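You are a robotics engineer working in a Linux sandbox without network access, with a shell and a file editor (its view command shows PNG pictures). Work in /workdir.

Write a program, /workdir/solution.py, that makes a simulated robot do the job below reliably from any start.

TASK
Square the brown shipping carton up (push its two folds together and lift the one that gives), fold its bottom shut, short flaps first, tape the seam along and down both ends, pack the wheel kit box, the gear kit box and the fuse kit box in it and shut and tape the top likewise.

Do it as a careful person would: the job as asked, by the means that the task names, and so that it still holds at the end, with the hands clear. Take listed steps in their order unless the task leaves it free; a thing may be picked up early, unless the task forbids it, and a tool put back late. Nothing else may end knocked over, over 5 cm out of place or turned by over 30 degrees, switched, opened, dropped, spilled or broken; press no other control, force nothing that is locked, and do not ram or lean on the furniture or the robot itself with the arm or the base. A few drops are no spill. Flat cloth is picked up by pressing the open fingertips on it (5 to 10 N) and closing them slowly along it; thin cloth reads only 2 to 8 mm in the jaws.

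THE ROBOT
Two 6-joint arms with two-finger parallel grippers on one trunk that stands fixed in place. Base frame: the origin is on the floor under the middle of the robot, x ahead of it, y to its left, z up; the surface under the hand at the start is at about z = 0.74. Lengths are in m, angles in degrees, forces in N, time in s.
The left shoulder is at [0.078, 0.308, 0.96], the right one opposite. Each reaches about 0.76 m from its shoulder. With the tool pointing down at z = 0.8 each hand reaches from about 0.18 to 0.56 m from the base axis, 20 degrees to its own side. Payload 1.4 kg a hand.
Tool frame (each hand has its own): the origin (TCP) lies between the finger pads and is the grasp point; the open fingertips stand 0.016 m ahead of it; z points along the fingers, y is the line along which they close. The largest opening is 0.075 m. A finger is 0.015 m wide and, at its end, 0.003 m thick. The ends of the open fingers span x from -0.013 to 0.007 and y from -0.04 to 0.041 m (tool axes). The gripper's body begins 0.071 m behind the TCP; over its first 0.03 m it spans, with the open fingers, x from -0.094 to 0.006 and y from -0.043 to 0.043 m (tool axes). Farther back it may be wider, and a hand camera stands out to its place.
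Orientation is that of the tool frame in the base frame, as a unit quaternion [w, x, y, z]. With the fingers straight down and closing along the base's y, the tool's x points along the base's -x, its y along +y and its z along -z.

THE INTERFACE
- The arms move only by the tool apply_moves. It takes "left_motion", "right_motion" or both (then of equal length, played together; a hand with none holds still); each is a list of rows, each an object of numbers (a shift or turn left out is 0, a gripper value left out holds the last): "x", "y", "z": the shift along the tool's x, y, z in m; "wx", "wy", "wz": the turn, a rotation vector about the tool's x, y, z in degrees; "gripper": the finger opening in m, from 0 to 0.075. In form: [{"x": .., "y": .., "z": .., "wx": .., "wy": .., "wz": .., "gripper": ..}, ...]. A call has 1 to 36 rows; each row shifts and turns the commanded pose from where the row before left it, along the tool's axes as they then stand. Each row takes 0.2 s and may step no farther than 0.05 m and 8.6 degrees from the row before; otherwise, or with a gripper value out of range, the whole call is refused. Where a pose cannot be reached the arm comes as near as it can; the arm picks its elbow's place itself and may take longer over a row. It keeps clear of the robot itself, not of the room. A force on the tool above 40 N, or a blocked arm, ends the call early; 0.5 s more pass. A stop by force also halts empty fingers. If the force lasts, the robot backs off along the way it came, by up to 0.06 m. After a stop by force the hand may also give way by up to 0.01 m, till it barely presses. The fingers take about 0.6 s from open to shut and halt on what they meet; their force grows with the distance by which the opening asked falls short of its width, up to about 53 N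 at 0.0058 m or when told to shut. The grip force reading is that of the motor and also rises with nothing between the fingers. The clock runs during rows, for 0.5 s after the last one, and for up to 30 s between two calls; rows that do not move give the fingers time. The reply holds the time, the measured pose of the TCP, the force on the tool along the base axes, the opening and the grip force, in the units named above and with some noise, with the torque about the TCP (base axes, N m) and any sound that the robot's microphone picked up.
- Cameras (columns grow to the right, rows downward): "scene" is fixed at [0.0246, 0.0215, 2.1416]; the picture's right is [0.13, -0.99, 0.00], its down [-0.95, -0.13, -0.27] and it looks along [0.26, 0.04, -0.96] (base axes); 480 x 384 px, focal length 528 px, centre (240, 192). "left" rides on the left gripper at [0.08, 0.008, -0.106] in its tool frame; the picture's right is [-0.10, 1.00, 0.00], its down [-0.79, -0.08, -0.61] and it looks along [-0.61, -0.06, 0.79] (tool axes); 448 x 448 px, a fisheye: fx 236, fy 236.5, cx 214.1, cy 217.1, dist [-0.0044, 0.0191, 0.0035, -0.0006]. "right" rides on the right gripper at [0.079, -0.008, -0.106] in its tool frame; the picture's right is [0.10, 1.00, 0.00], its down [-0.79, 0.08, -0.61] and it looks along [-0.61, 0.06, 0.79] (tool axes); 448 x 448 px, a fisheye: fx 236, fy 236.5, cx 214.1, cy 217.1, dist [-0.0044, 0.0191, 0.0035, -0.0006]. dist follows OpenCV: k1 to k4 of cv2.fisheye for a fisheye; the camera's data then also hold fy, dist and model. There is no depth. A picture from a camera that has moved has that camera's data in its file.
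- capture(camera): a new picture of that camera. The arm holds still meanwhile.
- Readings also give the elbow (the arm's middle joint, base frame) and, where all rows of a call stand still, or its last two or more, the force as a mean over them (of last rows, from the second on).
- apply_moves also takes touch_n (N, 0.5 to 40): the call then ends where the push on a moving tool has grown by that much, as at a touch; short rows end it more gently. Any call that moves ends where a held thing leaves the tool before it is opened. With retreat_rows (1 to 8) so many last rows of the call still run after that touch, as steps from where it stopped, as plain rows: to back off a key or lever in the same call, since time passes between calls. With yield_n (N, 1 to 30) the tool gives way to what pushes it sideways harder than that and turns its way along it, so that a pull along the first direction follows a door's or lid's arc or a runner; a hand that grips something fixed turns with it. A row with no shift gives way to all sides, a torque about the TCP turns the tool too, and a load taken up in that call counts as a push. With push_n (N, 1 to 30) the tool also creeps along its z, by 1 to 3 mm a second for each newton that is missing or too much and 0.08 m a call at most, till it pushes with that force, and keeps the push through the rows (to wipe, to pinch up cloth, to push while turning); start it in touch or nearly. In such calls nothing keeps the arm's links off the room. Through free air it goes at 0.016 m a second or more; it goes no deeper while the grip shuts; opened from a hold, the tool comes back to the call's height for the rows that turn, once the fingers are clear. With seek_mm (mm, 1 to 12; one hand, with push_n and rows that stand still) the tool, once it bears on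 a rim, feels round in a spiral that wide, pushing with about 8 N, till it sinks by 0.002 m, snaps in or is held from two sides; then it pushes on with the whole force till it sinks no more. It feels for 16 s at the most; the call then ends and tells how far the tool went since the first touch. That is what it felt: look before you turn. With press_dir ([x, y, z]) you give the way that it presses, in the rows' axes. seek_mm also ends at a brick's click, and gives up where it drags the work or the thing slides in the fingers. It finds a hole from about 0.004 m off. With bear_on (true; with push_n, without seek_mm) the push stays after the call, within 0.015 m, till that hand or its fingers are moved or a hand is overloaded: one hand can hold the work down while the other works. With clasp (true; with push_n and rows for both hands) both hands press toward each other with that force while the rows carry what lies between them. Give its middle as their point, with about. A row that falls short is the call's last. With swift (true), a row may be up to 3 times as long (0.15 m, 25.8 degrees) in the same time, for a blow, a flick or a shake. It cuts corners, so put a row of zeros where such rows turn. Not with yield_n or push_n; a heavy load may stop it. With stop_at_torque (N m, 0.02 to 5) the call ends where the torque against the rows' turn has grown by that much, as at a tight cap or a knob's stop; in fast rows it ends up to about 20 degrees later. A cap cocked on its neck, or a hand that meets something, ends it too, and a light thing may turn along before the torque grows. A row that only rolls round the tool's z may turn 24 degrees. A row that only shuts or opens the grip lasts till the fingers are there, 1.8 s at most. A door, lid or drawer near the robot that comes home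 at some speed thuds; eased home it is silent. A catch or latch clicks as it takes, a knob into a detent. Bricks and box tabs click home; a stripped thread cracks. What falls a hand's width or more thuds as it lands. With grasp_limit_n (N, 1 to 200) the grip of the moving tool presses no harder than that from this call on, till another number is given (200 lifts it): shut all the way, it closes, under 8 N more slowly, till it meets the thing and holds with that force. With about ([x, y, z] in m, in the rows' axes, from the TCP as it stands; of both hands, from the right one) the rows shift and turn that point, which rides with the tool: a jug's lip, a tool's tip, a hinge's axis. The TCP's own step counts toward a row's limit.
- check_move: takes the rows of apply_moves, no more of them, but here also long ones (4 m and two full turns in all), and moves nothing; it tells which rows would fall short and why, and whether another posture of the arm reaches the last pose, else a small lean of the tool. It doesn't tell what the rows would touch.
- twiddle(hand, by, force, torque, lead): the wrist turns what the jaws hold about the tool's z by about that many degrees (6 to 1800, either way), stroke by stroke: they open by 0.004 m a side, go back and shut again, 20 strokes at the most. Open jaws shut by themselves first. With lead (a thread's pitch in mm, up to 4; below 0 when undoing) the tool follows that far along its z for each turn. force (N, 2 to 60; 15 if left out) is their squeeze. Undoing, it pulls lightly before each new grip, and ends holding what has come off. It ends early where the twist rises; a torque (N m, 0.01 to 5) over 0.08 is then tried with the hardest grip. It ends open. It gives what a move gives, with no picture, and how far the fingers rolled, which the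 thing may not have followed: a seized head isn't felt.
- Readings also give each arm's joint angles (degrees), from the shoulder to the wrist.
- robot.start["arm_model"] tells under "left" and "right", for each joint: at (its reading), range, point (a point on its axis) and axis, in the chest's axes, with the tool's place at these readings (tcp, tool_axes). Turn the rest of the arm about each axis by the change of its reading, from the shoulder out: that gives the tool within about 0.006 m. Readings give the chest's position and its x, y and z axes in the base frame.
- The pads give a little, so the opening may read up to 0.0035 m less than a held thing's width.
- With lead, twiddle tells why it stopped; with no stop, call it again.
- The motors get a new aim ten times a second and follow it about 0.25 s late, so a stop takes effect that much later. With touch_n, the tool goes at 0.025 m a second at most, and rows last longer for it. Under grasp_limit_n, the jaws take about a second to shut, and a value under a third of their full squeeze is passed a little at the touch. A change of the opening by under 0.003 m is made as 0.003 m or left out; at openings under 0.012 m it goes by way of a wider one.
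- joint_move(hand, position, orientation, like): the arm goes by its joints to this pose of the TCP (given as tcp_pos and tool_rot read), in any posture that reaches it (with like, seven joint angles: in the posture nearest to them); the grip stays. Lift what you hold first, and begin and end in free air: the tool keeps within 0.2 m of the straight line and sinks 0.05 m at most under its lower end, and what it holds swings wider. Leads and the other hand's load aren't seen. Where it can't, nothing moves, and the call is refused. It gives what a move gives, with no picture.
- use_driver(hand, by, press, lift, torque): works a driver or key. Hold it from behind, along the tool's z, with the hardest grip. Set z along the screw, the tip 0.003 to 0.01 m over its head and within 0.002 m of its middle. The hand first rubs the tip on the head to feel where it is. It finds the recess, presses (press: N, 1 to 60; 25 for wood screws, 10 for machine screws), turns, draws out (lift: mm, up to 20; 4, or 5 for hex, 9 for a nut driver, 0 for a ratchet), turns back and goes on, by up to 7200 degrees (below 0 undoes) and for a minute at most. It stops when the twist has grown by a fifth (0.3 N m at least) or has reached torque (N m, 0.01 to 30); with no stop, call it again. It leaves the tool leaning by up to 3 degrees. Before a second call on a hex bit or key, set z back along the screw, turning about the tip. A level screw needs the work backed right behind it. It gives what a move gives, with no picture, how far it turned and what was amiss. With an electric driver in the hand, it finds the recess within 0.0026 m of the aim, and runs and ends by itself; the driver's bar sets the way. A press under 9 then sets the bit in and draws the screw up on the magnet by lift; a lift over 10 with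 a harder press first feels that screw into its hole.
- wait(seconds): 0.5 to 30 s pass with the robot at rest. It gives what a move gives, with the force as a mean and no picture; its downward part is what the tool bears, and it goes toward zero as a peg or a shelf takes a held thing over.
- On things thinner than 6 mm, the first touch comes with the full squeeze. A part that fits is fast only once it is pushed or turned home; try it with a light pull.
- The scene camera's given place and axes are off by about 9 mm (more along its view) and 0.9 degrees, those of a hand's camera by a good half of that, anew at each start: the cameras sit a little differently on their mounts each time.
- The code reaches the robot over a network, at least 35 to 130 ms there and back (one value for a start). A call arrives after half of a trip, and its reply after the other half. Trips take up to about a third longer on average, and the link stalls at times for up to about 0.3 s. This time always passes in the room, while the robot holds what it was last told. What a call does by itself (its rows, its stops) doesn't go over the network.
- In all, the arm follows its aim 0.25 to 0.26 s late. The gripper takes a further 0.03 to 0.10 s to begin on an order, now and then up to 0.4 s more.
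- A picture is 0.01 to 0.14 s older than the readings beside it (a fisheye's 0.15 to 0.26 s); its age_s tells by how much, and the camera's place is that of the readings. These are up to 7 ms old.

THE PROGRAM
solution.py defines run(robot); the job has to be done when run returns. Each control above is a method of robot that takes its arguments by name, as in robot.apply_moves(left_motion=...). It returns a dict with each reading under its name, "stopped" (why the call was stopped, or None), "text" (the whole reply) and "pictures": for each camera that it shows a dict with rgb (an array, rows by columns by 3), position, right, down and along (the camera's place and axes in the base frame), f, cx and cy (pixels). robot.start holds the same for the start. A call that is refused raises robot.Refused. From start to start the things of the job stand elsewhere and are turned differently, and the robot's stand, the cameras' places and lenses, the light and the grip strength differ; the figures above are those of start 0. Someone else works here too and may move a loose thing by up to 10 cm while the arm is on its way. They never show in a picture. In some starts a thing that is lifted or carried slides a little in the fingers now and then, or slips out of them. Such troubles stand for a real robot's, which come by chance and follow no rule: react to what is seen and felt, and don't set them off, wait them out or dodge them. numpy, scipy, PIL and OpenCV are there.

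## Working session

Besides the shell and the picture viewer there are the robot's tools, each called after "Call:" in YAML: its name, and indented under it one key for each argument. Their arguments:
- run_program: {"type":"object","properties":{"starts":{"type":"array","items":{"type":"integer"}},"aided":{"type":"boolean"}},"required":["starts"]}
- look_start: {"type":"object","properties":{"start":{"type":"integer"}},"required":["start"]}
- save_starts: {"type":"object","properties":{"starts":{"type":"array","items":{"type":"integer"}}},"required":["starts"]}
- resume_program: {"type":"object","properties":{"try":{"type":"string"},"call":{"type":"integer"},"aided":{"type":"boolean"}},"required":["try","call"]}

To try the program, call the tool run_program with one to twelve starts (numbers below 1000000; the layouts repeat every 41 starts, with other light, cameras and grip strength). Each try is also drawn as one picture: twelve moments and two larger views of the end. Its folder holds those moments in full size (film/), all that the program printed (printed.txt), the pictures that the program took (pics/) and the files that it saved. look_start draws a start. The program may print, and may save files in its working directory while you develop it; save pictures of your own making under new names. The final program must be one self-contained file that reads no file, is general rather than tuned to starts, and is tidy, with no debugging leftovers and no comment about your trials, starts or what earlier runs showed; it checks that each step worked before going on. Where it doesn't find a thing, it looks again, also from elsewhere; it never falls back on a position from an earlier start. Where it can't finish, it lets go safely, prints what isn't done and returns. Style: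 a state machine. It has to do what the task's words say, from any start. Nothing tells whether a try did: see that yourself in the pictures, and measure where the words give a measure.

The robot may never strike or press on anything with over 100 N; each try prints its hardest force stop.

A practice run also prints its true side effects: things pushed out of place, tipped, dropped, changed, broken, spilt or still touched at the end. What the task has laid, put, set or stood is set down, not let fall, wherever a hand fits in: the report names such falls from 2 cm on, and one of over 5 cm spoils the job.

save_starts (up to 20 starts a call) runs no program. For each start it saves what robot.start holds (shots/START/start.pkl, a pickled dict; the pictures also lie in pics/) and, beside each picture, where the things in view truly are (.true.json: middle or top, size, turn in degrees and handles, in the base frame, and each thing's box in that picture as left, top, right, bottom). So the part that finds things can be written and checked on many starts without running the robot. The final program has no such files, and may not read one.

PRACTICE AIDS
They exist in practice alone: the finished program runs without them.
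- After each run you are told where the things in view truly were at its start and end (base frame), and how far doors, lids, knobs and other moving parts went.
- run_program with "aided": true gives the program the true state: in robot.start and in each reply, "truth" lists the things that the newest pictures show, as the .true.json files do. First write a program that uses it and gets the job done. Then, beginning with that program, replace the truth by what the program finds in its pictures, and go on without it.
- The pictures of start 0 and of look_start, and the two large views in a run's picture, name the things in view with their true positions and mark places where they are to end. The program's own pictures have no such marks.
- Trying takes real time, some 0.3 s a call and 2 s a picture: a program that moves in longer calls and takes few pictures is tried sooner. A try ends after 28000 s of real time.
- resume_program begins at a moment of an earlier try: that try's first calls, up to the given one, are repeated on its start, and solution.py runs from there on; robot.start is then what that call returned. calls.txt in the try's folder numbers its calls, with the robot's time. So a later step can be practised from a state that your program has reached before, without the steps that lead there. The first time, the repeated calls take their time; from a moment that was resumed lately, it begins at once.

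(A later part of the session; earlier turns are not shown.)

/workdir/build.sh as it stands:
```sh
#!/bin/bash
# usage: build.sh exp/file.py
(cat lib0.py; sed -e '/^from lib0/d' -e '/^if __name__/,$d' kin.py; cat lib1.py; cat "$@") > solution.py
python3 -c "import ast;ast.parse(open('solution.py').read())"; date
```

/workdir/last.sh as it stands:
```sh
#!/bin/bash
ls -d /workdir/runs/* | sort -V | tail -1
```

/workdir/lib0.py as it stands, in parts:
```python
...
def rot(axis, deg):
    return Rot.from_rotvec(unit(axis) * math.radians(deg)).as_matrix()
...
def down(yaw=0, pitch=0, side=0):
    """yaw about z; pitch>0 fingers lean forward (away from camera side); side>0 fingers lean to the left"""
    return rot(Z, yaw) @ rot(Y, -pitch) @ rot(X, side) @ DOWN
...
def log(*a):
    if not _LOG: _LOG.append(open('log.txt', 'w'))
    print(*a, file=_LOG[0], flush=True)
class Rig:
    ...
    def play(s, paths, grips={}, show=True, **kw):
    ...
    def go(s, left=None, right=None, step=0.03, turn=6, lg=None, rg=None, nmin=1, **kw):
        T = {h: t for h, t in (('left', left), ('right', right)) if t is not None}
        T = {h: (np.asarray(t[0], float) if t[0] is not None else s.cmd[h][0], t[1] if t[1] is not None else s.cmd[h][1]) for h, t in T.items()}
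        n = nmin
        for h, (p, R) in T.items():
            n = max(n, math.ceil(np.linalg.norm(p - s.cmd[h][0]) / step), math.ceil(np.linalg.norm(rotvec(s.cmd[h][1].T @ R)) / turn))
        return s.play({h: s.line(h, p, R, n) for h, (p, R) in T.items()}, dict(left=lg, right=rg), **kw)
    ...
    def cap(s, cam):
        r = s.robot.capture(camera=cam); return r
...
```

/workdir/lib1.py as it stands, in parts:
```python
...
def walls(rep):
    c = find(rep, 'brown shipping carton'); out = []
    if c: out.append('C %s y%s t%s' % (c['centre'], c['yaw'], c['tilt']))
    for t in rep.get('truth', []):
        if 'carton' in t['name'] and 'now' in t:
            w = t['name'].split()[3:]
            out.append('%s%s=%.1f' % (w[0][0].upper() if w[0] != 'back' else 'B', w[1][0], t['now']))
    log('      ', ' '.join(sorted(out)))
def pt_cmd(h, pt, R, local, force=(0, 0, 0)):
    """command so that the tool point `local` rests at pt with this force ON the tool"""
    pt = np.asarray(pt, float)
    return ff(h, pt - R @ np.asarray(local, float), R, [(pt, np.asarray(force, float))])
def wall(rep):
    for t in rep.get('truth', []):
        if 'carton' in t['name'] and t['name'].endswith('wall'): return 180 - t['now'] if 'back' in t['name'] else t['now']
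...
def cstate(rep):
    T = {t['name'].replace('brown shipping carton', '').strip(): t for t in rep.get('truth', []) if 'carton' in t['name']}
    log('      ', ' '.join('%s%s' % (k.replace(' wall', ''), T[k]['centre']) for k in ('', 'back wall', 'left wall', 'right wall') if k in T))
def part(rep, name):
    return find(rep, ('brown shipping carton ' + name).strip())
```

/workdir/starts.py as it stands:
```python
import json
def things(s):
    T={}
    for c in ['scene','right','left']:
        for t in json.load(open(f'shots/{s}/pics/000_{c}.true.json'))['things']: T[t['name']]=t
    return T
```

```bash
cd /workdir; cat runs/022_start32/log.txt | tail -40; python -c "
from starts import things
import json
T=things(32)
for k,v in T.items(): print(k, json.dumps(v))
"; ls runs/022_start32/ runs/022_start32/film runs/022_start32/pics; cat vp.sh; cat tools_view.py
```

```text
   >> ['right hand out of reach, approached as far as the arm can: row 4 (row 4: joint 4 at its end (1 is at the shoulder); short by 0.003 m and 4.0 degrees)']
       Bb=0.0 Bt=0.0 Bw=88.8 C [0.328, -0.13, 0.897] y-87.0 t90 Fb=0.4 Ft=0.3 Lb=-0.0 Lt=1.0 Lw=91.2 Rb=-0.0 Rt=-0.0 Rw=91.2
       [0.328, -0.13, 0.897] back[0.482, -0.12, 0.895] left[0.4, -0.014, 0.896] right[0.41, -0.237, 0.896]
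t62.7 l p[0.3994 -0.0038 0.9084] e[1.6 13.0 8.7] er[3.6 -1.5 0.2] F[1.0 3.1 2.5] T[0.16, 0.08, 0.05] g0.0000/37 q[26, 44, 71, 58, 51, 32] 
t62.7 r p[0.4270 -0.2478 0.9091] e[3.3 -16.2 6.7] er[-1.9 -6.3 -0.1] F[0.1 -3.6 2.7] T[-0.02, 0.05, 0.05] g0.0000/40 q[-7, 45, 70, 81, 52, -9] 
t64.7 l p[0.3973 0.0285 0.8898] e[-1.9 -1.4 -1.1] er[0.3 1.0 -0.2] F[7.8 -3.0 -0.5] T[-0.01, 0.12, 0.05] g0.0000/38 q[23, 40, 81, 51, 52, 29] 
t64.7 r p[0.4236 -0.2786 0.8920] e[0.4 1.3 -3.9] er[0.8 -2.5 -0.8] F[6.9 -0.8 0.0] T[0.11, 0.06, -0.07] g0.0000/40 q[-11, 45, 73, 78, 53, -13] 
       Bb=0.0 Bt=-0.0 Bw=89.0 C [0.331, -0.131, 0.866] y-87.0 t90 Fb=0.4 Ft=1.0 Lb=-0.0 Lt=1.0 Lw=91.0 Rb=-0.0 Rt=-0.0 Rw=91.0
       [0.331, -0.131, 0.866] back[0.485, -0.12, 0.866] left[0.402, -0.014, 0.866] right[0.414, -0.237, 0.866]
t66.5 l p[0.3972 0.0673 0.9765] e[-2.0 -2.6 5.6] er[-0.5 0.8 -0.3] F[5.4 -2.6 2.5] T[-0.03, 0.11, 0.04] g0.0000/38 q[21, 15, 96, 43, 62, 23] 
t66.5 r p[0.4165 -0.3217 0.9709] e[-6.7 -1.8 -5.0] er[-0.8 -1.8 -0.6] F[5.5 -2.1 2.9] T[-0.1, 0.1, -0.05] g0.0000/40 q[-18, 22, 85, 68, 52, -21] 
t70.3 l p[0.3766 0.0472 0.9814] e[-0.7 2.6 0.4] er[0.3 1.3 1.2] F[5.1 -1.6 2.3] T[0.0, 0.14, -0.02] g0.0000/38 q[33, 4, 106, 35, 65, -53] 
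t70.3 r p[0.4276 -0.3036 0.9757] e[-5.7 -8.0 -5.3] er[-0.4 -1.7 -2.2] F[5.2 -4.2 2.1] T[-0.06, 0.08, -0.04] g0.0000/40 q[-13, 10, 98, 64, 48, -104] 
t71.7 l p[0.3700 0.0068 0.9851] e[-6.6 8.8 0.5] er[0.9 -0.2 -0.7] F[-3.5 4.1 -2.5] T[0.06, 0.06, -0.07] g0.0000/38 q[39, 7, 103, 33, 67, -51] 
t71.7 r p[0.4263 -0.2550 0.9780] e[-6.0 -5.7 -4.3] er[-0.7 -3.2 0.2] F[4.9 -2.2 2.0] T[-0.06, 0.04, 0.01] g0.0000/41 q[-5, 7, 102, 58, 48, -98] 
t74.0 l p[0.3708 -0.0128 0.9616] e[-3.3 27.1 -4.9] er[4.1 0.5 1.3] F[-5.2 9.6 -2.6] T[-0.04, -0.02, -0.09] g0.0000/38 q[45, 16, 94, 40, 78, -46] 
t74.0 r p[0.4355 -0.2310 0.9676] e[5.5 -20.7 0.7] er[-2.5 -5.7 -2.1] F[5.7 -6.4 3.2] T[0.13, 0.08, 0.08] g0.0000/40 q[3, 5, 106, 47, 60, -85] 
       Bb=0.0 Bt=0.2 Bw=87.0 C [0.335, -0.137, 0.866] y-81.0 t90 Fb=0.4 Ft=1.0 Lb=11.9 Lt=1.0 Lw=93.0 Rb=14.9 Rt=-0.0 Rw=93.0
       [0.335, -0.137, 0.866] back[0.485, -0.104, 0.866] left[0.392, -0.011, 0.866] right[0.429, -0.231, 0.866]
t76.4 l p[0.3730 -0.0193 0.9390] e[-0.1 30.1 17.9] er[3.4 -0.9 1.7] F[-5.3 11.8 5.8] T[-0.14, 0.1, -0.03] g0.0000/38 q[48, 22, 90, 42, 85, -44] 
t76.4 r p[0.4517 -0.2229 0.9513] e[23.4 -23.8 27.7] er[-2.2 -10.9 -2.7] F[0.5 -6.4 7.8] T[0.18, 0.09, 0.1] g0.0000/40 q[9, 5, 111, 36, 70, -80] 
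       Bb=-0.7 Bt=3.1 Bw=79.3 C [0.345, -0.152, 0.866] y-80.0 t90 Fb=-3.7 Ft=-0.9 Lb=16.2 Lt=1.0 Lw=100.7 Rb=30.3 Rt=-0.0 Rw=100.7
       [0.345, -0.152, 0.866] back[0.489, -0.098, 0.866] left[0.398, -0.015, 0.866] right[0.437, -0.235, 0.866]
t78.9 l p[0.3757 -0.0094 0.9770] e[-0.3 1.1 -1.6] er[1.8 -0.2 0.1] F[4.6 -5.2 3.3] T[0.08, 0.07, 0.09] g0.0000/37 q[41, 11, 99, 33, 71, -49] 
t78.9 r p[0.4238 -0.2445 0.9743] e[-7.9 -3.9 -2.5] er[-0.8 -4.0 -0.5] F[-6.8 2.5 -3.9] T[-0.05, -0.04, -0.06] g0.0000/40 q[-3, 5, 106, 53, 50, -93] 
       Bb=-1.0 Bt=0.6 Bw=81.5 C [0.338, -0.151, 0.866] y-79.0 t90 Fb=-1.5 Ft=1.0 Lb=3.7 Lt=1.0 Lw=98.5 Rb=12.6 Rt=-0.0 Rw=98.5
       [0.338, -0.151, 0.866] back[0.483, -0.099, 0.866] left[0.389, -0.015, 0.866] right[0.433, -0.234, 0.866]
t82.5 l p[0.3708 -0.0224 0.9243] e[-2.6 19.7 25.1] er[2.9 -0.6 0.9] F[-1.0 4.1 12.9] T[-0.27, 0.14, -0.08] g0.0000/37 q[48, 22, 92, 39, 85, -44] 
t82.5 r p[0.4645 -0.2243 0.9423] e[35.8 -18.5 39.8] er[-2.3 -14.4 -2.7] F[0.3 -5.4 9.9] T[0.15, 0.24, -0.02] g0.0000/40 q[9, 6, 114, 28, 71, -80] 
       Bb=-1.8 Bt=6.4 Bw=77.6 C [0.352, -0.16, 0.866] y-78.0 t90 Fb=-6.4 Ft=-1.3 Lb=18.7 Lt=1.0 Lw=102.4 Rb=35.5 Rt=-0.0 Rw=102.4
       [0.352, -0.16, 0.866] back[0.492, -0.097, 0.866] left[0.399, -0.019, 0.866] right[0.445, -0.238, 0.866]
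t84.4 l p[0.3760 -0.0189 0.9226] e[1.5 3.0 37.8] er[-0.9 -2.4 0.6] F[-3.5 3.3 15.1] T[-0.17, 0.05, 0.02] g0.0000/38 q[47, 20, 98, 32, 83, -44] 
t84.4 r p[0.4709 -0.2321 0.9305] e[40.5 -6.0 42.2] er[-0.1 -14.7 -2.1] F[3.0 -1.8 8.9] T[0.26, 0.46, -0.09] g0.0000/40 q[6, 7, 116, 25, 68, -82] 
       Bb=-1.5 Bt=8.6 Bw=77.5 C [0.355, -0.159, 0.866] y-78.0 t90 Fb=-6.7 Ft=-3.5 Lb=14.4 Lt=0.5 Lw=102.5 Rb=36.4 Rt=-0.0 Rw=102.5
       [0.355, -0.159, 0.866] back[0.495, -0.096, 0.866] left[0.402, -0.019, 0.866] right[0.449, -0.237, 0.866]
t87.2 l p[0.3688 -0.0244 0.9542] e[-5.1 14.7 -5.4] er[4.6 0.9 1.2] F[2.4 -3.0 3.3] T[0.13, 0.04, 0.06] g0.0000/38 q[46, 19, 92, 40, 79, -45] 
t87.2 r p[0.4392 -0.2281 0.9555] e[9.5 -17.3 -4.7] er[-3.9 -6.8 -2.6] F[0.3 -0.4 -2.4] T[-0.07, -0.05, -0.08] g0.0000/40 q[5, 5, 109, 42, 63, -83] 
       Bb=-1.5 Bt=0.9 Bw=76.1 C [0.345, -0.16, 0.866] y-79.0 t90 Fb=-6.7 Ft=1.0 Lb=11.0 Lt=0.4 Lw=103.9 Rb=33.3 Rt=-0.0 Rw=103.9
       [0.345, -0.16, 0.866] back[0.485, -0.097, 0.866] left[0.394, -0.018, 0.866] right[0.436, -0.238, 0.866]
       Bb=-1.5 Bt=0.9 Bw=76.0 C [0.343, -0.159, 0.866] y-80.0 t90 Fb=-6.7 Ft=1.0 Lb=11.0 Lt=0.4 Lw=104.0 Rb=33.2 Rt=-0.0 Rw=104.0
brown shipping carton {"name": "brown shipping carton", "centre": [0.425, -0.16, 0.742], "size": [0.22, 0.101, 0.004], "yaw": -90.0, "tilt": 0, "foot_top_z": [0.74, 0.743], "box": [-41, 168, -15, 212]}
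wheel kit box {"name": "wheel kit box", "centre": [0.425, 0.185, 0.765], "size": [0.09, 0.055, 0.034], "yaw": -90.0, "tilt": 0, "foot_top_z": [0.748, 0.782], "box": [5, 170, 51, 210]}
brown shipping carton inside {"name": "brown shipping carton inside", "top": [0.38, -0.16, 0.818], "size": [0.208, 0.138], "yaw": -90.0}
gear kit box {"name": "gear kit box", "centre": [0.517, 0.185, 0.768], "size": [0.095, 0.052, 0.04], "yaw": -90.0, "tilt": 0, "foot_top_z": [0.748, 0.788], "box": [25, 215, 70, 249]}
fuse kit box {"name": "fuse kit box", "centre": [0.337, 0.185, 0.762], "size": [0.075, 0.045, 0.028], "yaw": -90.0, "tilt": 0, "foot_top_z": [0.748, 0.776], "box": [-12, 123, 33, 165]}
oak board {"name": "oak board", "centre": [0.35, 0.44, 0.865], "size": [0.2, 0.13, 0.03], "yaw": -90.0, "tilt": 0, "foot_top_z": [0.85, 0.88], "box": [21, 83, 275, 230]}
battery lead {"name": "battery lead", "centre": [0.48, 0.623, 0.854], "size": [0.134, 0.013, 0.008], "yaw": -90.0, "tilt": 0, "foot_top_z": [0.85, 0.858], "box": [260, 242, 354, 257]}
brown shipping carton back wall {"name": "brown shipping carton back wall", "centre": [0.425, -0.31, 0.751], "moves": "turns", "axis": [-1.0, 0.0, 0.0], "pivot": [0.425, -0.42, 0.749], "now": 178.0, "shut_open": [90.0, 0.0], "box": [-62, 192, -47, 216]}
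brown shipping carton back bottom flap {"name": "brown shipping carton back bottom flap", "centre": [0.336, -0.31, 0.751], "handles": [[0.306, -0.346, 0.751]], "moves": "turns", "axis": [0.0, -1.0, 0.0], "pivot": [0.374, -0.31, 0.751], "now": 0.0, "shut_open": [90.0, 0.0]}
sanding block {"name": "sanding block", "centre": [0.51, 0.4, 0.865], "size": [0.11, 0.062, 0.03], "yaw": -90.0, "tilt": 0, "foot_top_z": [0.85, 0.88], "box": [102, 249, 186, 297]}
brown shipping carton back top flap {"name": "brown shipping carton back top flap", "centre": [0.514, -0.31, 0.751], "handles": [[0.544, -0.31, 0.751]], "moves": "turns", "axis": [0.0, 1.0, 0.0], "pivot": [0.476, -0.31, 0.751], "now": 0.0, "shut_open": [90.0, 0.0], "box": [-62, 215, -34, 238]}
brown shipping carton front bottom flap {"name": "brown shipping carton front bottom flap", "centre": [0.336, -0.16, 0.742], "handles": [[0.306, -0.124, 0.742]], "moves": "turns", "axis": [0.0, 1.0, 0.0], "pivot": [0.374, -0.16, 0.742], "now": 0.0, "shut_open": [90.0, 0.0], "box": [-60, 136, -33, 178]}
brown shipping carton left wall {"name": "brown shipping carton left wall", "centre": [0.425, -0.125, 0.748], "moves": "turns", "axis": [-1.0, 0.0, 0.0], "pivot": [0.425, -0.2, 0.749], "now": 2.0, "shut_open": [90.0, 0.0], "box": [-62, 172, -17, 214]}
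brown shipping carton left bottom flap {"name": "brown shipping carton left bottom flap", "centre": [0.34, -0.125, 0.748], "handles": [[0.31, -0.149, 0.749]], "moves": "turns", "axis": [0.0, -1.0, 0.03], "pivot": [0.378, -0.125, 0.748], "now": 0.0, "shut_open": [90.0, 0.0], "box": [-61, 138, -34, 182]}
brown shipping carton front top flap {"name": "brown shipping carton front top flap", "centre": [0.514, -0.16, 0.742], "handles": [[0.544, -0.16, 0.742]], "moves": "turns", "axis": [0.0, -1.0, 0.0], "pivot": [0.476, -0.16, 0.742], "now": 0.0, "shut_open": [90.0, 0.0], "box": [-19, 211, -3, 235]}
runs/022_start32/:
calls.txt
data.jsonl
film
film.png
log.txt
pics
printed.txt
solution.py

runs/022_start32/film:
00_45s.png
01_51s.png
02_57s.png
03_65s.png
04_70s.png
05_74s.png
06_76s.png
07_79s.png
08_83s.png
09_87s.png
10_91s.png
11_91s.png

runs/022_start32/pics:
052_scene.json
052_scene.png
055_scene.json
055_scene.png
061_scene.json
061_scene.png
063_scene.json
063_scene.png
065_scene.json
065_scene.png
067_scene.json
067_scene.png
069_scene.json
069_scene.png
071_scene.json
071_scene.png
073_scene.json
073_scene.png
#!/bin/bash
# vp.sh cam n cols scale [crop]  -> v/a.png of last n pictures of that camera in last run
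python3 -c "
from tools_view import *
import glob,subprocess
d='${RUN}' or subprocess.check_output('./last.sh').decode().strip()
p=sorted(glob.glob(d+'/pics/*$1.png'))[-$2:]
grid(p,'v/a.png',$3,$4,${5:-None},[x.split('/')[-1][:-4] for x in p])"
import sys, cv2, numpy as np
def up(path, out, s=3, crop=None):
    im=cv2.imread(path)
    if crop: im=im[crop[1]:crop[3],crop[0]:crop[2]]
    cv2.imwrite(out, cv2.resize(im,None,fx=s,fy=s,interpolation=cv2.INTER_CUBIC))
def grid(paths,out,cols=3,s=1.0,crop=None,labels=None):
    ims=[]
    for i,p in enumerate(paths):
        im=cv2.imread(p) if isinstance(p,str) else p
        if crop: im=im[crop[1]:crop[3],crop[0]:crop[2]]
        im=cv2.resize(im,None,fx=s,fy=s,interpolation=cv2.INTER_CUBIC if s>1 else cv2.INTER_AREA)
        l=labels[i] if labels else (p[-22:] if isinstance(p,str) else str(i))
        cv2.putText(im,str(l),(3,14),0,0.45,(0,0,0),3);cv2.putText(im,str(l),(3,14),0,0.45,(0,255,255),1)
        ims.append(im)
    h=max(i.shape[0] for i in ims); w=max(i.shape[1] for i in ims)
    rows=(len(ims)+cols-1)//cols
    G=np.zeros((rows*h,cols*w,3),np.uint8)
    for i,im in enumerate(ims):
        r,c=divmod(i,cols); G[r*h:r*h+im.shape[0],c*w:c*w+im.shape[1]]=im
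    cv2.imwrite(out,G)
```

View /workdir/runs/022_start32/film.png

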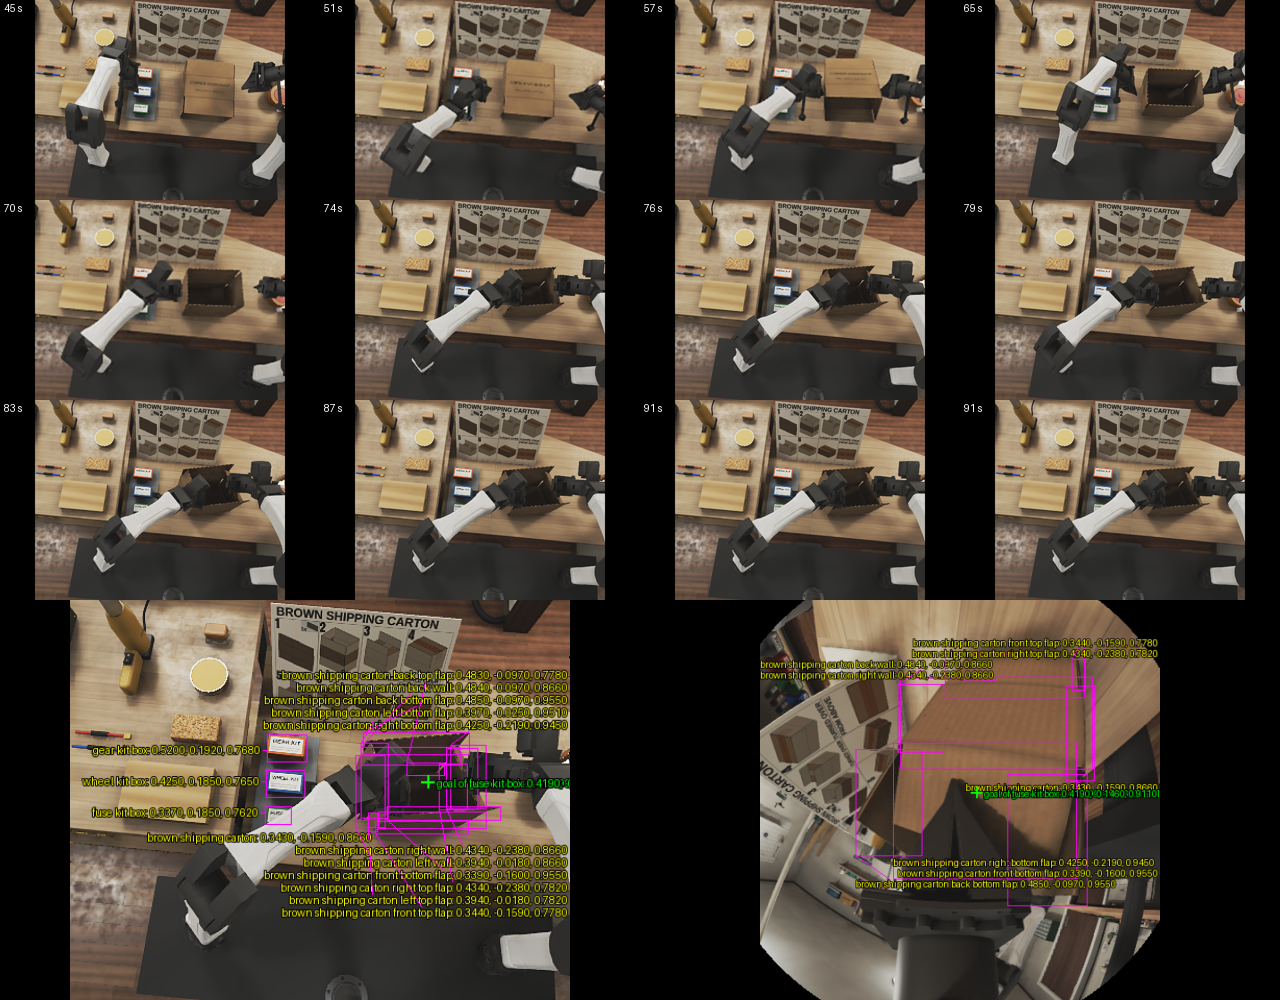

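```bash
cd /workdir; cat > exp/e19.py <<'EOF'
def run(robot):
    g = Rig(robot)
    r = g.cap('scene'); walls(r); cstate(r)
    Hh = {h: np.array(part(r, h + ' wall')['centre']) + 0.047 * Z for h in ('left', 'right')}
    yaw = 3
    def pose(h, a, r, off=0.0, F=0.0):
        s = 1 if h == 'left' else -1; t = math.radians(a); n = s * (rot(Z, yaw) @ Y)
        e = math.cos(t) * Z - math.sin(t) * n; m = math.cos(t) * n + math.sin(t) * Z
        return pt_cmd(h, Hh[h] + r * e + (0.004 + off) * m, rot(Y, -10) @ down(yaw - 90 * s, np.interp(a, [0, 90, 140], [40, 30, 20])), (-0.01, 0, 0.016), F * m)
    g.go(left=(g.cmd['left'][0] + 0.08 * Z + 0.04 * Y, down(0, 15, -35)), right=(g.cmd['right'][0] + 0.08 * Z - 0.04 * Y, down(0, 15, 35)))
    g.go(left=pose('left', 0, 0.06, 0.04), right=pose('right', 0, 0.06, 0.04), lg=0.055, rg=0.055)
    def sweep(A, r, F):
        g.play({h: [pose(h, a, r, 0, F) for a in A] for h in Hh})
        rep = g.cap('scene'); walls(rep); cstate(rep); return rep
    g.go(left=pose('left', 0, 0.06), right=pose('right', 0, 0.06), step=0.012)
    walls(g.cap('scene'))
    sweep(np.linspace(5, 15, 3), 0.06, 2)
    sweep(np.linspace(20, 30, 3), 0.06, 3)
    if abs(wall(sweep(np.linspace(35, 45, 3), 0.06, 4)) - 90) > 15: return
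    sweep(np.linspace(50, 70, 4), 0.058, 4)
    g.cap('right')
    sweep(np.linspace(75, 95, 4), 0.055, 4)
    sweep(np.linspace(85, 10, 10), 0.055, 0)
    sweep(np.linspace(20, 120, 14), 0.055, 4)
    sweep(np.linspace(125, 150, 6), 0.05, 4)
    sweep(np.linspace(140, 40, 12), 0.05, 0)
    robot.wait(seconds=3)
    walls(g.cap('scene'))
EOF
./build.sh exp/e19.py
```

```text
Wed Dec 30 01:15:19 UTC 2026
```

Call:
resume_program:
  try: "022_start32"
  call: 43
  aided: true

```text
start 32: the program ran to its end; ended at 94 s after 26 calls; force stops 0; side effects: none; picture: runs/023_start32/film.png
truly, at the start (base frame, m): brown shipping carton middle [0.425, -0.16, 0.742], turned -90.0 degrees; wheel kit box middle [0.425, 0.185, 0.765], turned -90.0 degrees; brown shipping carton inside top [0.38, -0.16, 0.818], turned -90.0 degrees; gear kit box middle [0.517, 0.185, 0.768], turned -90.0 degrees; fuse kit box middle [0.337, 0.185, 0.762], turned -90.0 degrees; oak board middle [0.35, 0.44, 0.865], turned -90.0 degrees; battery lead middle [0.444, 0.623, 0.854], turned -90.0 degrees; brown shipping carton back wall middle [0.425, -0.31, 0.751], turned to 178.0 degrees (shut 90.0, open 0.0); battery lead middle [0.48, 0.623, 0.854], turned -90.0 degrees; brown shipping carton back bottom flap middle [0.336, -0.31, 0.751], turned to 0.0 degrees (shut 90.0, open 0.0); sanding block middle [0.51, 0.4, 0.865], turned -90.0 degrees; brown shipping carton back top flap middle [0.514, -0.31, 0.751], turned to 0.0 degrees (shut 90.0, open 0.0); brown shipping carton front bottom flap middle [0.336, -0.16, 0.742], turned to 0.0 degrees (shut 90.0, open 0.0); brown shipping carton left wall middle [0.425, -0.125, 0.748], turned to 2.0 degrees (shut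 90.0, open 0.0); brown shipping carton left bottom flap middle [0.34, -0.125, 0.748], turned to 0.0 degrees (shut 90.0, open 0.0); brown shipping carton front top flap middle [0.514, -0.16, 0.742], turned to 0.0 degrees (shut 90.0, open 0.0)
truly, at the end (base frame, m): brown shipping carton middle [0.335, -0.207, 0.866], turned -87.0 degrees; wheel kit box middle [0.425, 0.185, 0.765], turned -90.0 degrees; brown shipping carton inside top [0.411, -0.203, 0.911], turned -87.0 degrees; gear kit box middle [0.52, 0.192, 0.768], turned -91.0 degrees; fuse kit box middle [0.337, 0.185, 0.762], turned -90.0 degrees; brown shipping carton right bottom flap middle [0.415, -0.277, 0.925], turned to 72.8 degrees (shut 90.0, open 0.0); brown shipping carton front bottom flap middle [0.334, -0.207, 0.955], turned to -1.5 degrees (shut 90.0, open 0.0); brown shipping carton left bottom flap middle [0.407, -0.096, 0.951], turned to 9.2 degrees (shut 90.0, open 0.0); brown shipping carton back bottom flap middle [0.488, -0.197, 0.955], turned to 0.0 degrees (shut 90.0, open 0.0); brown shipping carton left wall middle [0.406, -0.09, 0.866], turned to 90.8 degrees (shut 90.0, open 0.0); brown shipping carton right wall middle [0.417, -0.314, 0.866], turned to 90.8 degrees (shut 90.0, open 0.0); brown shipping carton back wall middle [0.488, -0.197, 0.866], turned to 89.2 degrees (shut 90.0, open 0.0); brown shipping carton front top flap middle [0.334, -0.207, 0.778], turned to -0.8 degrees (shut 90.0, open 0.0); brown shipping carton right top flap middle [0.417, -0.314, 0.782], turned to -0.0 degrees (shut 90.0, open 0.0); brown shipping carton left top flap middle [0.406, -0.091, 0.782], turned to 1.1 degrees (shut 90.0, open 0.0); brown shipping carton back top flap middle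 [0.487, -0.197, 0.778], turned to 1.2 degrees (shut 90.0, open 0.0)
truly, parts that move: brown shipping carton back wall turns from 90 (shut) to 0 (open) degrees: 178 at the start, 87.9 to 178 on the way, 89.2 at the end; brown shipping carton back bottom flap turns from 90 (shut) to 0 (open) degrees: 0 at the start, 0 to 0 on the way, 0 at the end; brown shipping carton back top flap turns from 90 (shut) to 0 (open) degrees: 0 at the start, 0 to 4.4 on the way, 1.2 at the end; brown shipping carton front bottom flap turns from 90 (shut) to 0 (open) degrees: 0 at the start, -2.7 to 0.4 on the way, -1.5 at the end; brown shipping carton left wall turns from 90 (shut) to 0 (open) degrees: 2 at the start, 2 to 92.1 on the way, 90.8 at the end; brown shipping carton left bottom flap turns from 90 (shut) to 0 (open) degrees: 0 at the start, 0 to 24.1 on the way, 9.2 at the end; brown shipping carton front top flap turns from 90 (shut) to 0 (open) degrees: 0 at the start, -3.4 to 1 on the way, -0.8 at the end; brown shipping carton right wall turns from 90 (shut) to 0 (open) degrees: 90.3 at the start, 90.3 to 92.1 on the way, 90.8 at the end
```

```bash
cd /workdir; cat $(./last.sh)/log.txt
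```

```text
       Bb=0.0 Bt=-0.0 Bw=89.0 C [0.331, -0.131, 0.866] y-87.0 t90 Fb=0.4 Ft=1.0 Lb=-0.0 Lt=1.0 Lw=91.0 Rb=-0.0 Rt=-0.0 Rw=91.0
       [0.331, -0.131, 0.866] back[0.485, -0.12, 0.866] left[0.402, -0.014, 0.866] right[0.414, -0.237, 0.866]
t66.5 l p[0.3952 0.0675 0.9762] e[-2.0 -1.2 6.3] er[-0.8 -0.0 -0.3] F[5.1 -2.2 2.8] T[-0.01, 0.1, 0.02] g0.0000/38 q[22, 14, 97, 41, 62, 24] 
t66.5 r p[0.4208 -0.3203 0.9708] e[-2.7 -1.9 -1.0] er[-1.4 0.4 0.2] F[5.4 -1.9 2.3] T[-0.09, 0.08, -0.08] g0.0000/40 q[-17, 25, 81, 72, 54, -21] 
t70.2 l p[0.3994 0.0534 0.9799] e[1.6 5.5 1.3] er[0.7 -0.3 1.3] F[5.8 -2.5 2.9] T[0.02, 0.11, 0.01] g0.0545/0 q[30, 9, 100, 38, 63, -52] 
t70.2 r p[0.4178 -0.3072 0.9772] e[1.6 -8.3 -1.7] er[-1.4 -0.6 -1.1] F[5.0 -2.7 1.3] T[-0.06, -0.02, -0.06] g0.0551/0 q[-13, 15, 90, 76, 51, -109] 
t71.6 l p[0.3933 0.0176 0.9814] e[-6.6 9.7 2.8] er[0.4 -1.4 -0.8] F[-5.5 3.9 -2.6] T[0.06, 0.08, -0.05] g0.0545/0 q[35, 12, 97, 37, 65, -49] 
t71.6 r p[0.4119 -0.2646 0.9779] e[-2.2 -5.7 -1.0] er[-1.1 -0.7 1.1] F[5.5 -1.9 1.7] T[-0.01, 0.0, 0.0] g0.0551/0 q[-6, 12, 94, 72, 51, -103] 
       Bb=0.0 Bt=-0.0 Bw=89.0 C [0.331, -0.131, 0.866] y-87.0 t90 Fb=0.4 Ft=1.0 Lb=-0.0 Lt=1.0 Lw=91.0 Rb=-0.0 Rt=-0.0 Rw=91.0
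t72.9 l p[0.3985 -0.0023 0.9843] e[-0.5 13.2 4.9] er[0.6 -2.1 0.1] F[-5.7 5.9 -4.1] T[-0.1, -0.03, -0.09] g0.0545/0 q[37, 15, 93, 37, 67, -48] 
t72.9 r p[0.4122 -0.2462 0.9762] e[1.3 -10.2 -2.1] er[-1.6 -1.2 0.6] F[6.9 -4.7 1.9] T[0.07, 0.03, 0.08] g0.0551/0 q[-2, 11, 96, 68, 52, -99] 
       Bb=0.0 Bt=-0.0 Bw=89.0 C [0.332, -0.129, 0.866] y-86.0 t90 Fb=0.4 Ft=1.0 Lb=4.4 Lt=1.0 Lw=91.0 Rb=4.4 Rt=-0.0 Rw=91.0
       [0.332, -0.129, 0.866] back[0.485, -0.116, 0.866] left[0.401, -0.011, 0.866] right[0.416, -0.234, 0.866]
t74.2 l p[0.3963 -0.0076 0.9710] e[-1.1 24.0 0.5] er[2.7 -1.7 0.7] F[-6.5 9.5 -2.3] T[-0.06, -0.04, -0.2] g0.0545/0 q[39, 18, 90, 40, 71, -46] 
t74.2 r p[0.4126 -0.2401 0.9692] e[4.7 -20.8 -1.7] er[-3.9 -2.1 -0.2] F[5.7 -7.1 3.6] T[0.06, 0.06, 0.18] g0.0551/0 q[0, 10, 98, 64, 56, -94] 
       Bb=0.0 Bt=-0.0 Bw=89.0 C [0.332, -0.129, 0.866] y-86.0 t90 Fb=0.4 Ft=1.0 Lb=10.6 Lt=1.0 Lw=91.0 Rb=11.2 Rt=-0.0 Rw=91.0
       [0.332, -0.129, 0.866] back[0.485, -0.116, 0.866] left[0.401, -0.011, 0.866] right[0.416, -0.234, 0.866]
t75.6 l p[0.3929 -0.0062 0.9517] e[-2.1 36.8 -3.1] er[5.2 -0.8 1.6] F[-6.8 12.3 -1.4] T[-0.07, -0.04, -0.29] g0.0545/0 q[41, 21, 88, 43, 74, -45] 
t75.6 r p[0.4126 -0.2397 0.9576] e[8.2 -33.1 -0.7] er[-6.5 -3.1 -1.1] F[7.3 -8.7 3.2] T[0.06, 0.06, 0.29] g0.0551/0 q[3, 9, 101, 60, 61, -91] 
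       Bb=0.0 Bt=-0.0 Bw=89.0 C [0.332, -0.129, 0.866] y-86.0 t90 Fb=0.4 Ft=1.0 Lb=12.0 Lt=1.0 Lw=91.0 Rb=13.9 Rt=-0.0 Rw=91.0
       [0.332, -0.129, 0.866] back[0.485, -0.116, 0.866] left[0.401, -0.011, 0.866] right[0.416, -0.234, 0.866]
t77.1 l p[0.3936 -0.0037 0.9341] e[0.0 43.6 8.8] er[5.2 -0.9 1.7] F[-6.4 14.6 1.8] T[-0.27, 0.11, -0.38] g0.0545/0 q[42, 25, 86, 45, 78, -44] 
t77.1 r p[0.4129 -0.2412 0.9403] e[11.1 -41.5 7.4] er[-7.9 -4.4 -2.0] F[5.5 -11.2 7.0] T[0.16, 0.28, 0.43] g0.0551/0 q[6, 8, 105, 54, 67, -87] 
       Bb=0.0 Bt=0.4 Bw=89.0 C [0.333, -0.129, 0.866] y-86.0 t90 Fb=0.4 Ft=0.7 Lb=19.6 Lt=1.0 Lw=91.0 Rb=22.0 Rt=-0.0 Rw=91.0
       [0.333, -0.129, 0.866] back[0.486, -0.116, 0.866] left[0.402, -0.011, 0.866] right[0.417, -0.234, 0.866]
t78.7 l p[0.3983 -0.0025 0.9285] e[5.7 37.3 30.9] er[2.6 -2.4 2.0] F[-5.0 15.4 9.3] T[-0.42, 0.5, -0.37] g0.0545/0 q[42, 26, 85, 46, 81, -43] 
t78.7 r p[0.4175 -0.2418 0.9364] e[16.9 -37.2 28.8] er[-6.2 -6.7 -2.4] F[3.1 -11.1 15.4] T[0.22, 0.7, 0.38] g0.0551/0 q[7, 7, 107, 50, 71, -84] 
       Bb=0.0 Bt=4.4 Bw=89.0 C [0.338, -0.128, 0.866] y-86.0 t90 Fb=0.4 Ft=-3.4 Lb=24.1 Lt=1.0 Lw=91.0 Rb=26.8 Rt=-0.0 Rw=91.0
       [0.338, -0.128, 0.866] back[0.491, -0.115, 0.866] left[0.407, -0.01, 0.866] right[0.422, -0.233, 0.866]
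t81.5 l p[0.4017 0.0026 0.9721] e[1.4 4.4 -1.7] er[1.7 -1.0 0.7] F[5.6 -4.7 1.9] T[0.1, 0.07, 0.08] g0.0545/0 q[37, 16, 93, 37, 69, -47] 
t81.5 r p[0.4085 -0.2535 0.9753] e[-5.1 -4.3 1.2] er[-2.4 -1.9 -0.2] F[-6.1 3.0 -3.1] T[-0.03, -0.03, -0.06] g0.0551/0 q[-3, 8, 99, 66, 53, -98] 
       Bb=0.0 Bt=1.4 Bw=87.9 C [0.334, -0.132, 0.866] y-86.0 t90 Fb=0.4 Ft=-1.3 Lb=9.1 Lt=1.1 Lw=92.1 Rb=10.4 Rt=-0.0 Rw=92.1
       [0.334, -0.132, 0.866] back[0.486, -0.115, 0.866] left[0.402, -0.012, 0.866] right[0.418, -0.235, 0.866]
t85.2 l p[0.4039 -0.0316 0.9282] e[11.1 -4.4 51.4] er[-6.0 -4.9 -0.6] F[-4.3 6.9 11.8] T[-0.38, 0.47, -0.25] g0.0545/0 q[44, 29, 82, 43, 81, -42] 
t85.2 r p[0.4100 -0.2114 0.9049] e[8.8 4.3 18.0] er[2.3 -4.0 0.9] F[0.2 0.3 5.6] T[0.06, 0.22, -0.01] g0.0551/0 q[11, 10, 112, 44, 69, -81] 
       Bb=0.0 Bt=1.5 Bw=88.3 C [0.338, -0.16, 0.866] y-89.0 t90 Fb=-2.6 Ft=-1.9 Lb=20.9 Lt=1.1 Lw=91.7 Rb=121.7 Rt=-0.0 Rw=91.7
       [0.338, -0.16, 0.866] back[0.491, -0.152, 0.866] left[0.412, -0.044, 0.866] right[0.417, -0.268, 0.866]
t87.1 l p[0.4063 -0.0286 0.9278] e[12.6 -26.7 61.2] er[-10.0 -5.3 -0.8] F[-0.5 0.5 17.5] T[-0.45, 0.79, -0.2] g0.0545/0 q[44, 29, 83, 42, 82, -42] 
t87.1 r p[0.4137 -0.2285 0.8930] e[8.2 12.2 17.4] er[2.9 -3.9 0.9] F[0.1 2.5 4.8] T[0.11, 0.24, -0.16] g0.0551/0 q[10, 10, 114, 41, 73, -82] 
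       Bb=0.0 Bt=2.3 Bw=88.3 C [0.339, -0.16, 0.866] y-89.0 t90 Fb=-1.9 Ft=-2.6 Lb=21.3 Lt=1.1 Lw=91.7 Rb=139.2 Rt=-0.0 Rw=91.7
       [0.339, -0.16, 0.866] back[0.492, -0.152, 0.866] left[0.413, -0.044, 0.866] right[0.418, -0.268, 0.866]
t90.2 l p[0.4030 -0.0218 0.9599] e[1.6 3.8 -0.9] er[1.5 -1.4 0.6] F[6.2 -5.2 1.7] T[0.09, 0.06, 0.06] g0.0545/0 q[41, 21, 88, 38, 73, -44] 
t90.2 r p[0.4088 -0.2289 0.9509] e[-3.3 -3.5 -10.2] er[-2.1 -0.6 -0.2] F[-1.8 1.5 -3.3] T[-0.07, -0.03, -0.06] g0.0551/0 q[3, 9, 103, 58, 57, -91] 
       Bb=0.0 Bt=1.2 Bw=89.2 C [0.335, -0.207, 0.866] y-87.0 t90 Fb=-1.5 Ft=-0.8 Lb=9.2 Lt=1.1 Lw=90.8 Rb=72.8 Rt=-0.0 Rw=90.8
       [0.335, -0.207, 0.866] back[0.488, -0.197, 0.866] left[0.406, -0.09, 0.866] right[0.417, -0.314, 0.866]
       Bb=0.0 Bt=1.2 Bw=89.2 C [0.335, -0.207, 0.866] y-87.0 t90 Fb=-1.5 Ft=-0.8 Lb=9.2 Lt=1.1 Lw=90.8 Rb=72.8 Rt=-0.0 Rw=90.8
```

```bash
cd /workdir
cat geo.py t_scan.py; ls exp; cat exp/e9.py | head -60
```

```text
from kin import *
def hand_pts(w):
    P=[]
    for s in (-1,1):
        P+=[(-0.003,s*(w/2+0.002),0.010,0.005),(0.003,s*(w/2+0.012),-0.03,0.004),(-0.03,s*(w/2+0.012),-0.03,0.004),(0.003,s*(w/2+0.026),-0.068,0.004),(-0.075,s*(w/2+0.026),-0.068,0.004)]
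        P+=[(x,s*0.045,z,0.004) for x in (-0.09,0.002) for z in (-0.075,-0.098)]
    P+=[(-0.044,0,-0.125,0.032),(-0.044,0,-0.167,0.042),(0.08,0,-0.112,0.02),(0.03,0,-0.112,0.01)]
    return np.array(P)
def arm_pts(h,p,R,w=0.075):
    H=hand_pts(w); q,m=ik(h,p,R); J,_,_=fk_all(h,q)
    pts=np.c_[p+H[:,:3]@R.T,H[:,3]]
    A=[np.r_[J[2],0.042]]+[np.r_[J[1]+(J[2]-J[1])*t,0.035] for t in (0,0.33,0.66)]
    return np.vstack([pts,A]),q,m
def boxd(P,c,half,R=np.eye(3)):
    d=np.abs((P[:,:3]-c)@R)-half
    return np.linalg.norm(np.maximum(d,0),axis=1)+np.minimum(d.max(1),0)-P[:,3]
def room(W):
    x,y=W
    def B(x0,x1,y0,y1,z0,z1): return (np.array([x0+x1,y0+y1,z0+z1])/2,np.array([x1-x0,y1-y0,z1-z0])/2,np.eye(3))
    Rl=rot(Z,3.4)@rot(Y,20)
    return dict(table=B(x-0.2,x+0.5,y-0.875,y+0.1,0.6,0.74),kits=B(x-0.115,x+0.12,y-0.05,y+0.05,0.7,0.79),bench=B(x-0.2,x+0.5,y+0.14,y+0.8,0.6,0.885),
      leaflet=(np.array([x+0.178,y-0.157,0.74])+Rl@np.array([0.02,0,0.14]),np.array([0.02,0.21,0.142]),Rl),gun=B(x-0.15,x+0.24,y-0.82,y-0.61,0.7,0.80),slab=B(-0.3,0.16,-0.45,0.45,0.85,0.91))
def clear(P,obs):
    d={k:boxd(P,*v).min() for k,v in obs.items()}; k=min(d,key=d.get); return d[k],k
WS=[(0.375,0.285),(0.375,0.235),(0.425,0.135),(0.425,0.285),(0.475,0.085),(0.475,0.185),(0.475,0.285),(0.525,0.085),(0.525,0.235),(0.575,0.135)]
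from kin import *
exec(open('lib1.py').read())
import itertools
for h in ('right','left'):
 for flip in (False,True):
  for pitch in (-20,0,20,35,50):
    res=[]
    for pull in range(0,360,15):
      for cx,cy in itertools.product((0.38,0.46),(0.05,-0.05,-0.15,-0.3)):
        u=rot(Z,pull)@X; m=1e9
        for top in (0.843,0.918):
            C=np.array([cx,cy,top])
            P=[(C-0.122*u-0.04*Z,70),(C-0.11*u+0.012*Z,40),(C+0.122*u+0.012*Z,35),(C+0.122*u-0.04*Z,25),(C+0.122*u-0.04*Z,55)]
            for r,e in P:
                m=min(m,ik(h,*gun_pose(r,pull,e,(0.19 if flip else 0.2,-0.0335,0),pitch,flip))[1])
                if m<-25: break
            if m<-25: break
        res.append((round(m),pull,cx,cy))
    res.sort(key=lambda r:-r[0])
    print(h,'G2' if flip else 'G1',pitch,[r for r in res[:6] if r[0]>-25])
e1.py
e10.py
e11.py
e12.py
e13.py
e14.py
e15.py
e16.py
e17.py
e18.py
e19.py
e2.py
e3.py
e4.py
e5.py
e6.py
e7.py
e8.py
e9.py
def run(robot):
    g = Rig(robot)
    C = np.array([0.425, -0.16, 0.74])
    L = C + 0.11 * Y; H = C - 0.11 * Y; Rf = H - 0.15 * Y
    RL = down(0, 0, -35); RR = down(0, 0, 15)
    g.go(left=(L + 0.02 * Y + 0.08 * Z, RL), right=(Rf - 0.018 * Y + 0.08 * Z, RR), lg=0, rg=0)
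    settle(g, 'left', L + 0.02 * Y + 0.04 * Z, RL); settle(g, 'right', Rf - 0.018 * Y + 0.04 * Z, RR)
    truth(g.cap('scene'))
    g.go(left=(g.cmd['left'][0] - 0.034 * Z, None), right=(g.cmd['right'][0] - 0.032 * Z, None), step=0.006)
    g.cap('right'); g.cap('left')
    g.go(left=(g.cmd['left'][0] - 0.018 * Y, None), right=(g.cmd['right'][0] + 0.022 * Y, None), step=0.006)
    truth(g.cap('scene'))
    p0 = g.cmd['right'][0]
    for a0, a1 in [(0, 15), (15, 30), (30, 60), (60, 90)]:
        path = [(p0 + 0.15 * (1 - math.cos(math.radians(a))) * Y + 0.15 * math.sin(math.radians(a)) * Z + min(a, 10) * 0.0005 * Y, down(0, 0, 15 + a / 3)) for a in np.arange(a0 + 3, a1 + 1, 3)]
        g.play({'right': path})
        truth(g.cap('scene'))
    g.go(right=(g.cmd['right'][0] - 0.08 * Y, None), step=0.01)
    truth(g.cap('scene'))
    robot.wait(seconds=3)
    truth(g.cap('scene'))
```

```bash
cd /workdir; ls v pics start0/pics | head -80; ./vp.sh right 1 1 1.6
```

```text
pics:

start0/pics:
000_left.json
000_left.png
000_right.json
000_right.png
000_scene.json
000_scene.png

v:
a.png
b.png
c.png
```

View /workdir/v/a.png

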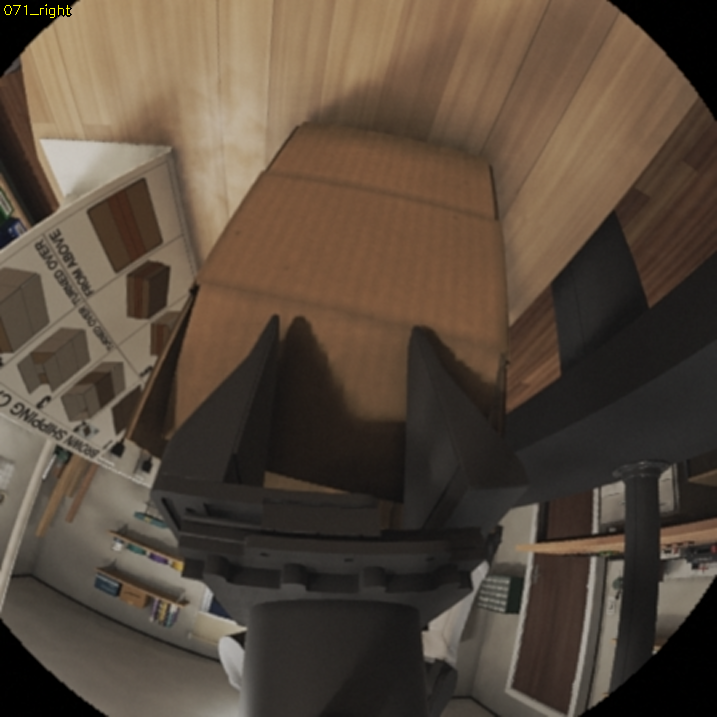

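```bash
cd /workdir; cat >> lib1.py <<'EOF'
def at(g, h, local):
    p, R = g.pose(h); return p + R @ np.asarray(local, float)
OTHER = dict(left='right', right='left')
EOF
cat > exp/e20.py <<'EOF'
def run(robot):
    g = Rig(robot)
    r = g.cap('scene'); walls(r); cstate(r)
    Hh = {h: np.array(part(r, h + ' wall')['centre']) + 0.047 * Z for h in ('left', 'right')}
    yaw = 3; loc = (-0.01, 0, 0.016)
    N = {h: s * (rot(Z, yaw) @ Y) for h, s in (('left', 1), ('right', -1))}
    def ori(h, a): return rot(Y, -10) @ down(yaw - 90 * (1 if h == 'left' else -1), np.interp(a, [0, 90, 140], [40, 30, 20]))
    def pose(h, a, r, off=0.0, F=0.0, af=None):
        t = math.radians(a); n = N[h]; tf = t if af is None else math.radians(af)
        e = math.cos(t) * Z - math.sin(t) * n; m = math.cos(t) * n + math.sin(t) * Z
        return pt_cmd(h, Hh[h] + r * e + (0.003 + off) * m, ori(h, a), loc, F * (math.cos(tf) * n + math.sin(tf) * Z))
    g.go(left=(g.cmd['left'][0] + 0.08 * Z + 0.04 * Y, down(0, 15, -35)), right=(g.cmd['right'][0] + 0.08 * Z - 0.04 * Y, down(0, 15, 35)))
    g.go(left=pose('left', 0, 0.06, 0.04), right=pose('right', 0, 0.06, 0.04), lg=0.055, rg=0.055)
    for A, rb in (('right', 0.015), ('left', -0.01)):
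        B = OTHER[A]
        g.go(**{A: pose(A, 0, 0.06, 0.03), B: pose(B, 0, rb, 0.03)})
        g.go(**{A: pose(A, 0, 0.06, 0, 2), B: pose(B, 0, rb, 0, 2)}, step=0.012)
        g.cap(A)
        F = 3; last = 0
        for i in range(14):
            hb = np.dot(at(g, B, loc) - Hh[B], N[B]) - 0.003
            d = at(g, A, loc) - (Hh[A] + (hb * N[B] if last < 60 else 0))
            a = math.degrees(math.atan2(0.003 - np.dot(d, N[A]), d[2])); 
            log('   a', round(a, 1), 'r', round(math.hypot(np.dot(d, N[A]), d[2]), 4), 'hb', round(hb, 4), 'F', F)
            walls(g.cap('scene'))
            if a > 135: break
            if i and a - last < 6: F += 1.5
            last = max(a, 0)
            rr = np.interp(last, [0, 90], [0.06, 0.055])
            g.go(**{A: pose(A, min(last + 15, 145), rr, 0, F, last), B: pose(B, 0, rb, 0, max(F * math.cos(math.radians(last)), 0))}, step=0.01)
        g.play({A: [pose(A, a, 0.055) for a in np.linspace(135, 60, 10)]})
        g.go(**{A: (g.cmd[A][0] + 0.04 * Z + 0.06 * N[A], None)})
        r = g.cap('scene'); walls(r); cstate(r)
        Hh = {h: np.array(part(r, h + ' wall')['centre']) + 0.047 * Z for h in ('left', 'right')}
        g.go(**{B: (g.cmd[B][0] + 0.03 * N[B], None)})
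EOF
./build.sh exp/e20.py
```

```text
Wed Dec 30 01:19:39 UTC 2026
```

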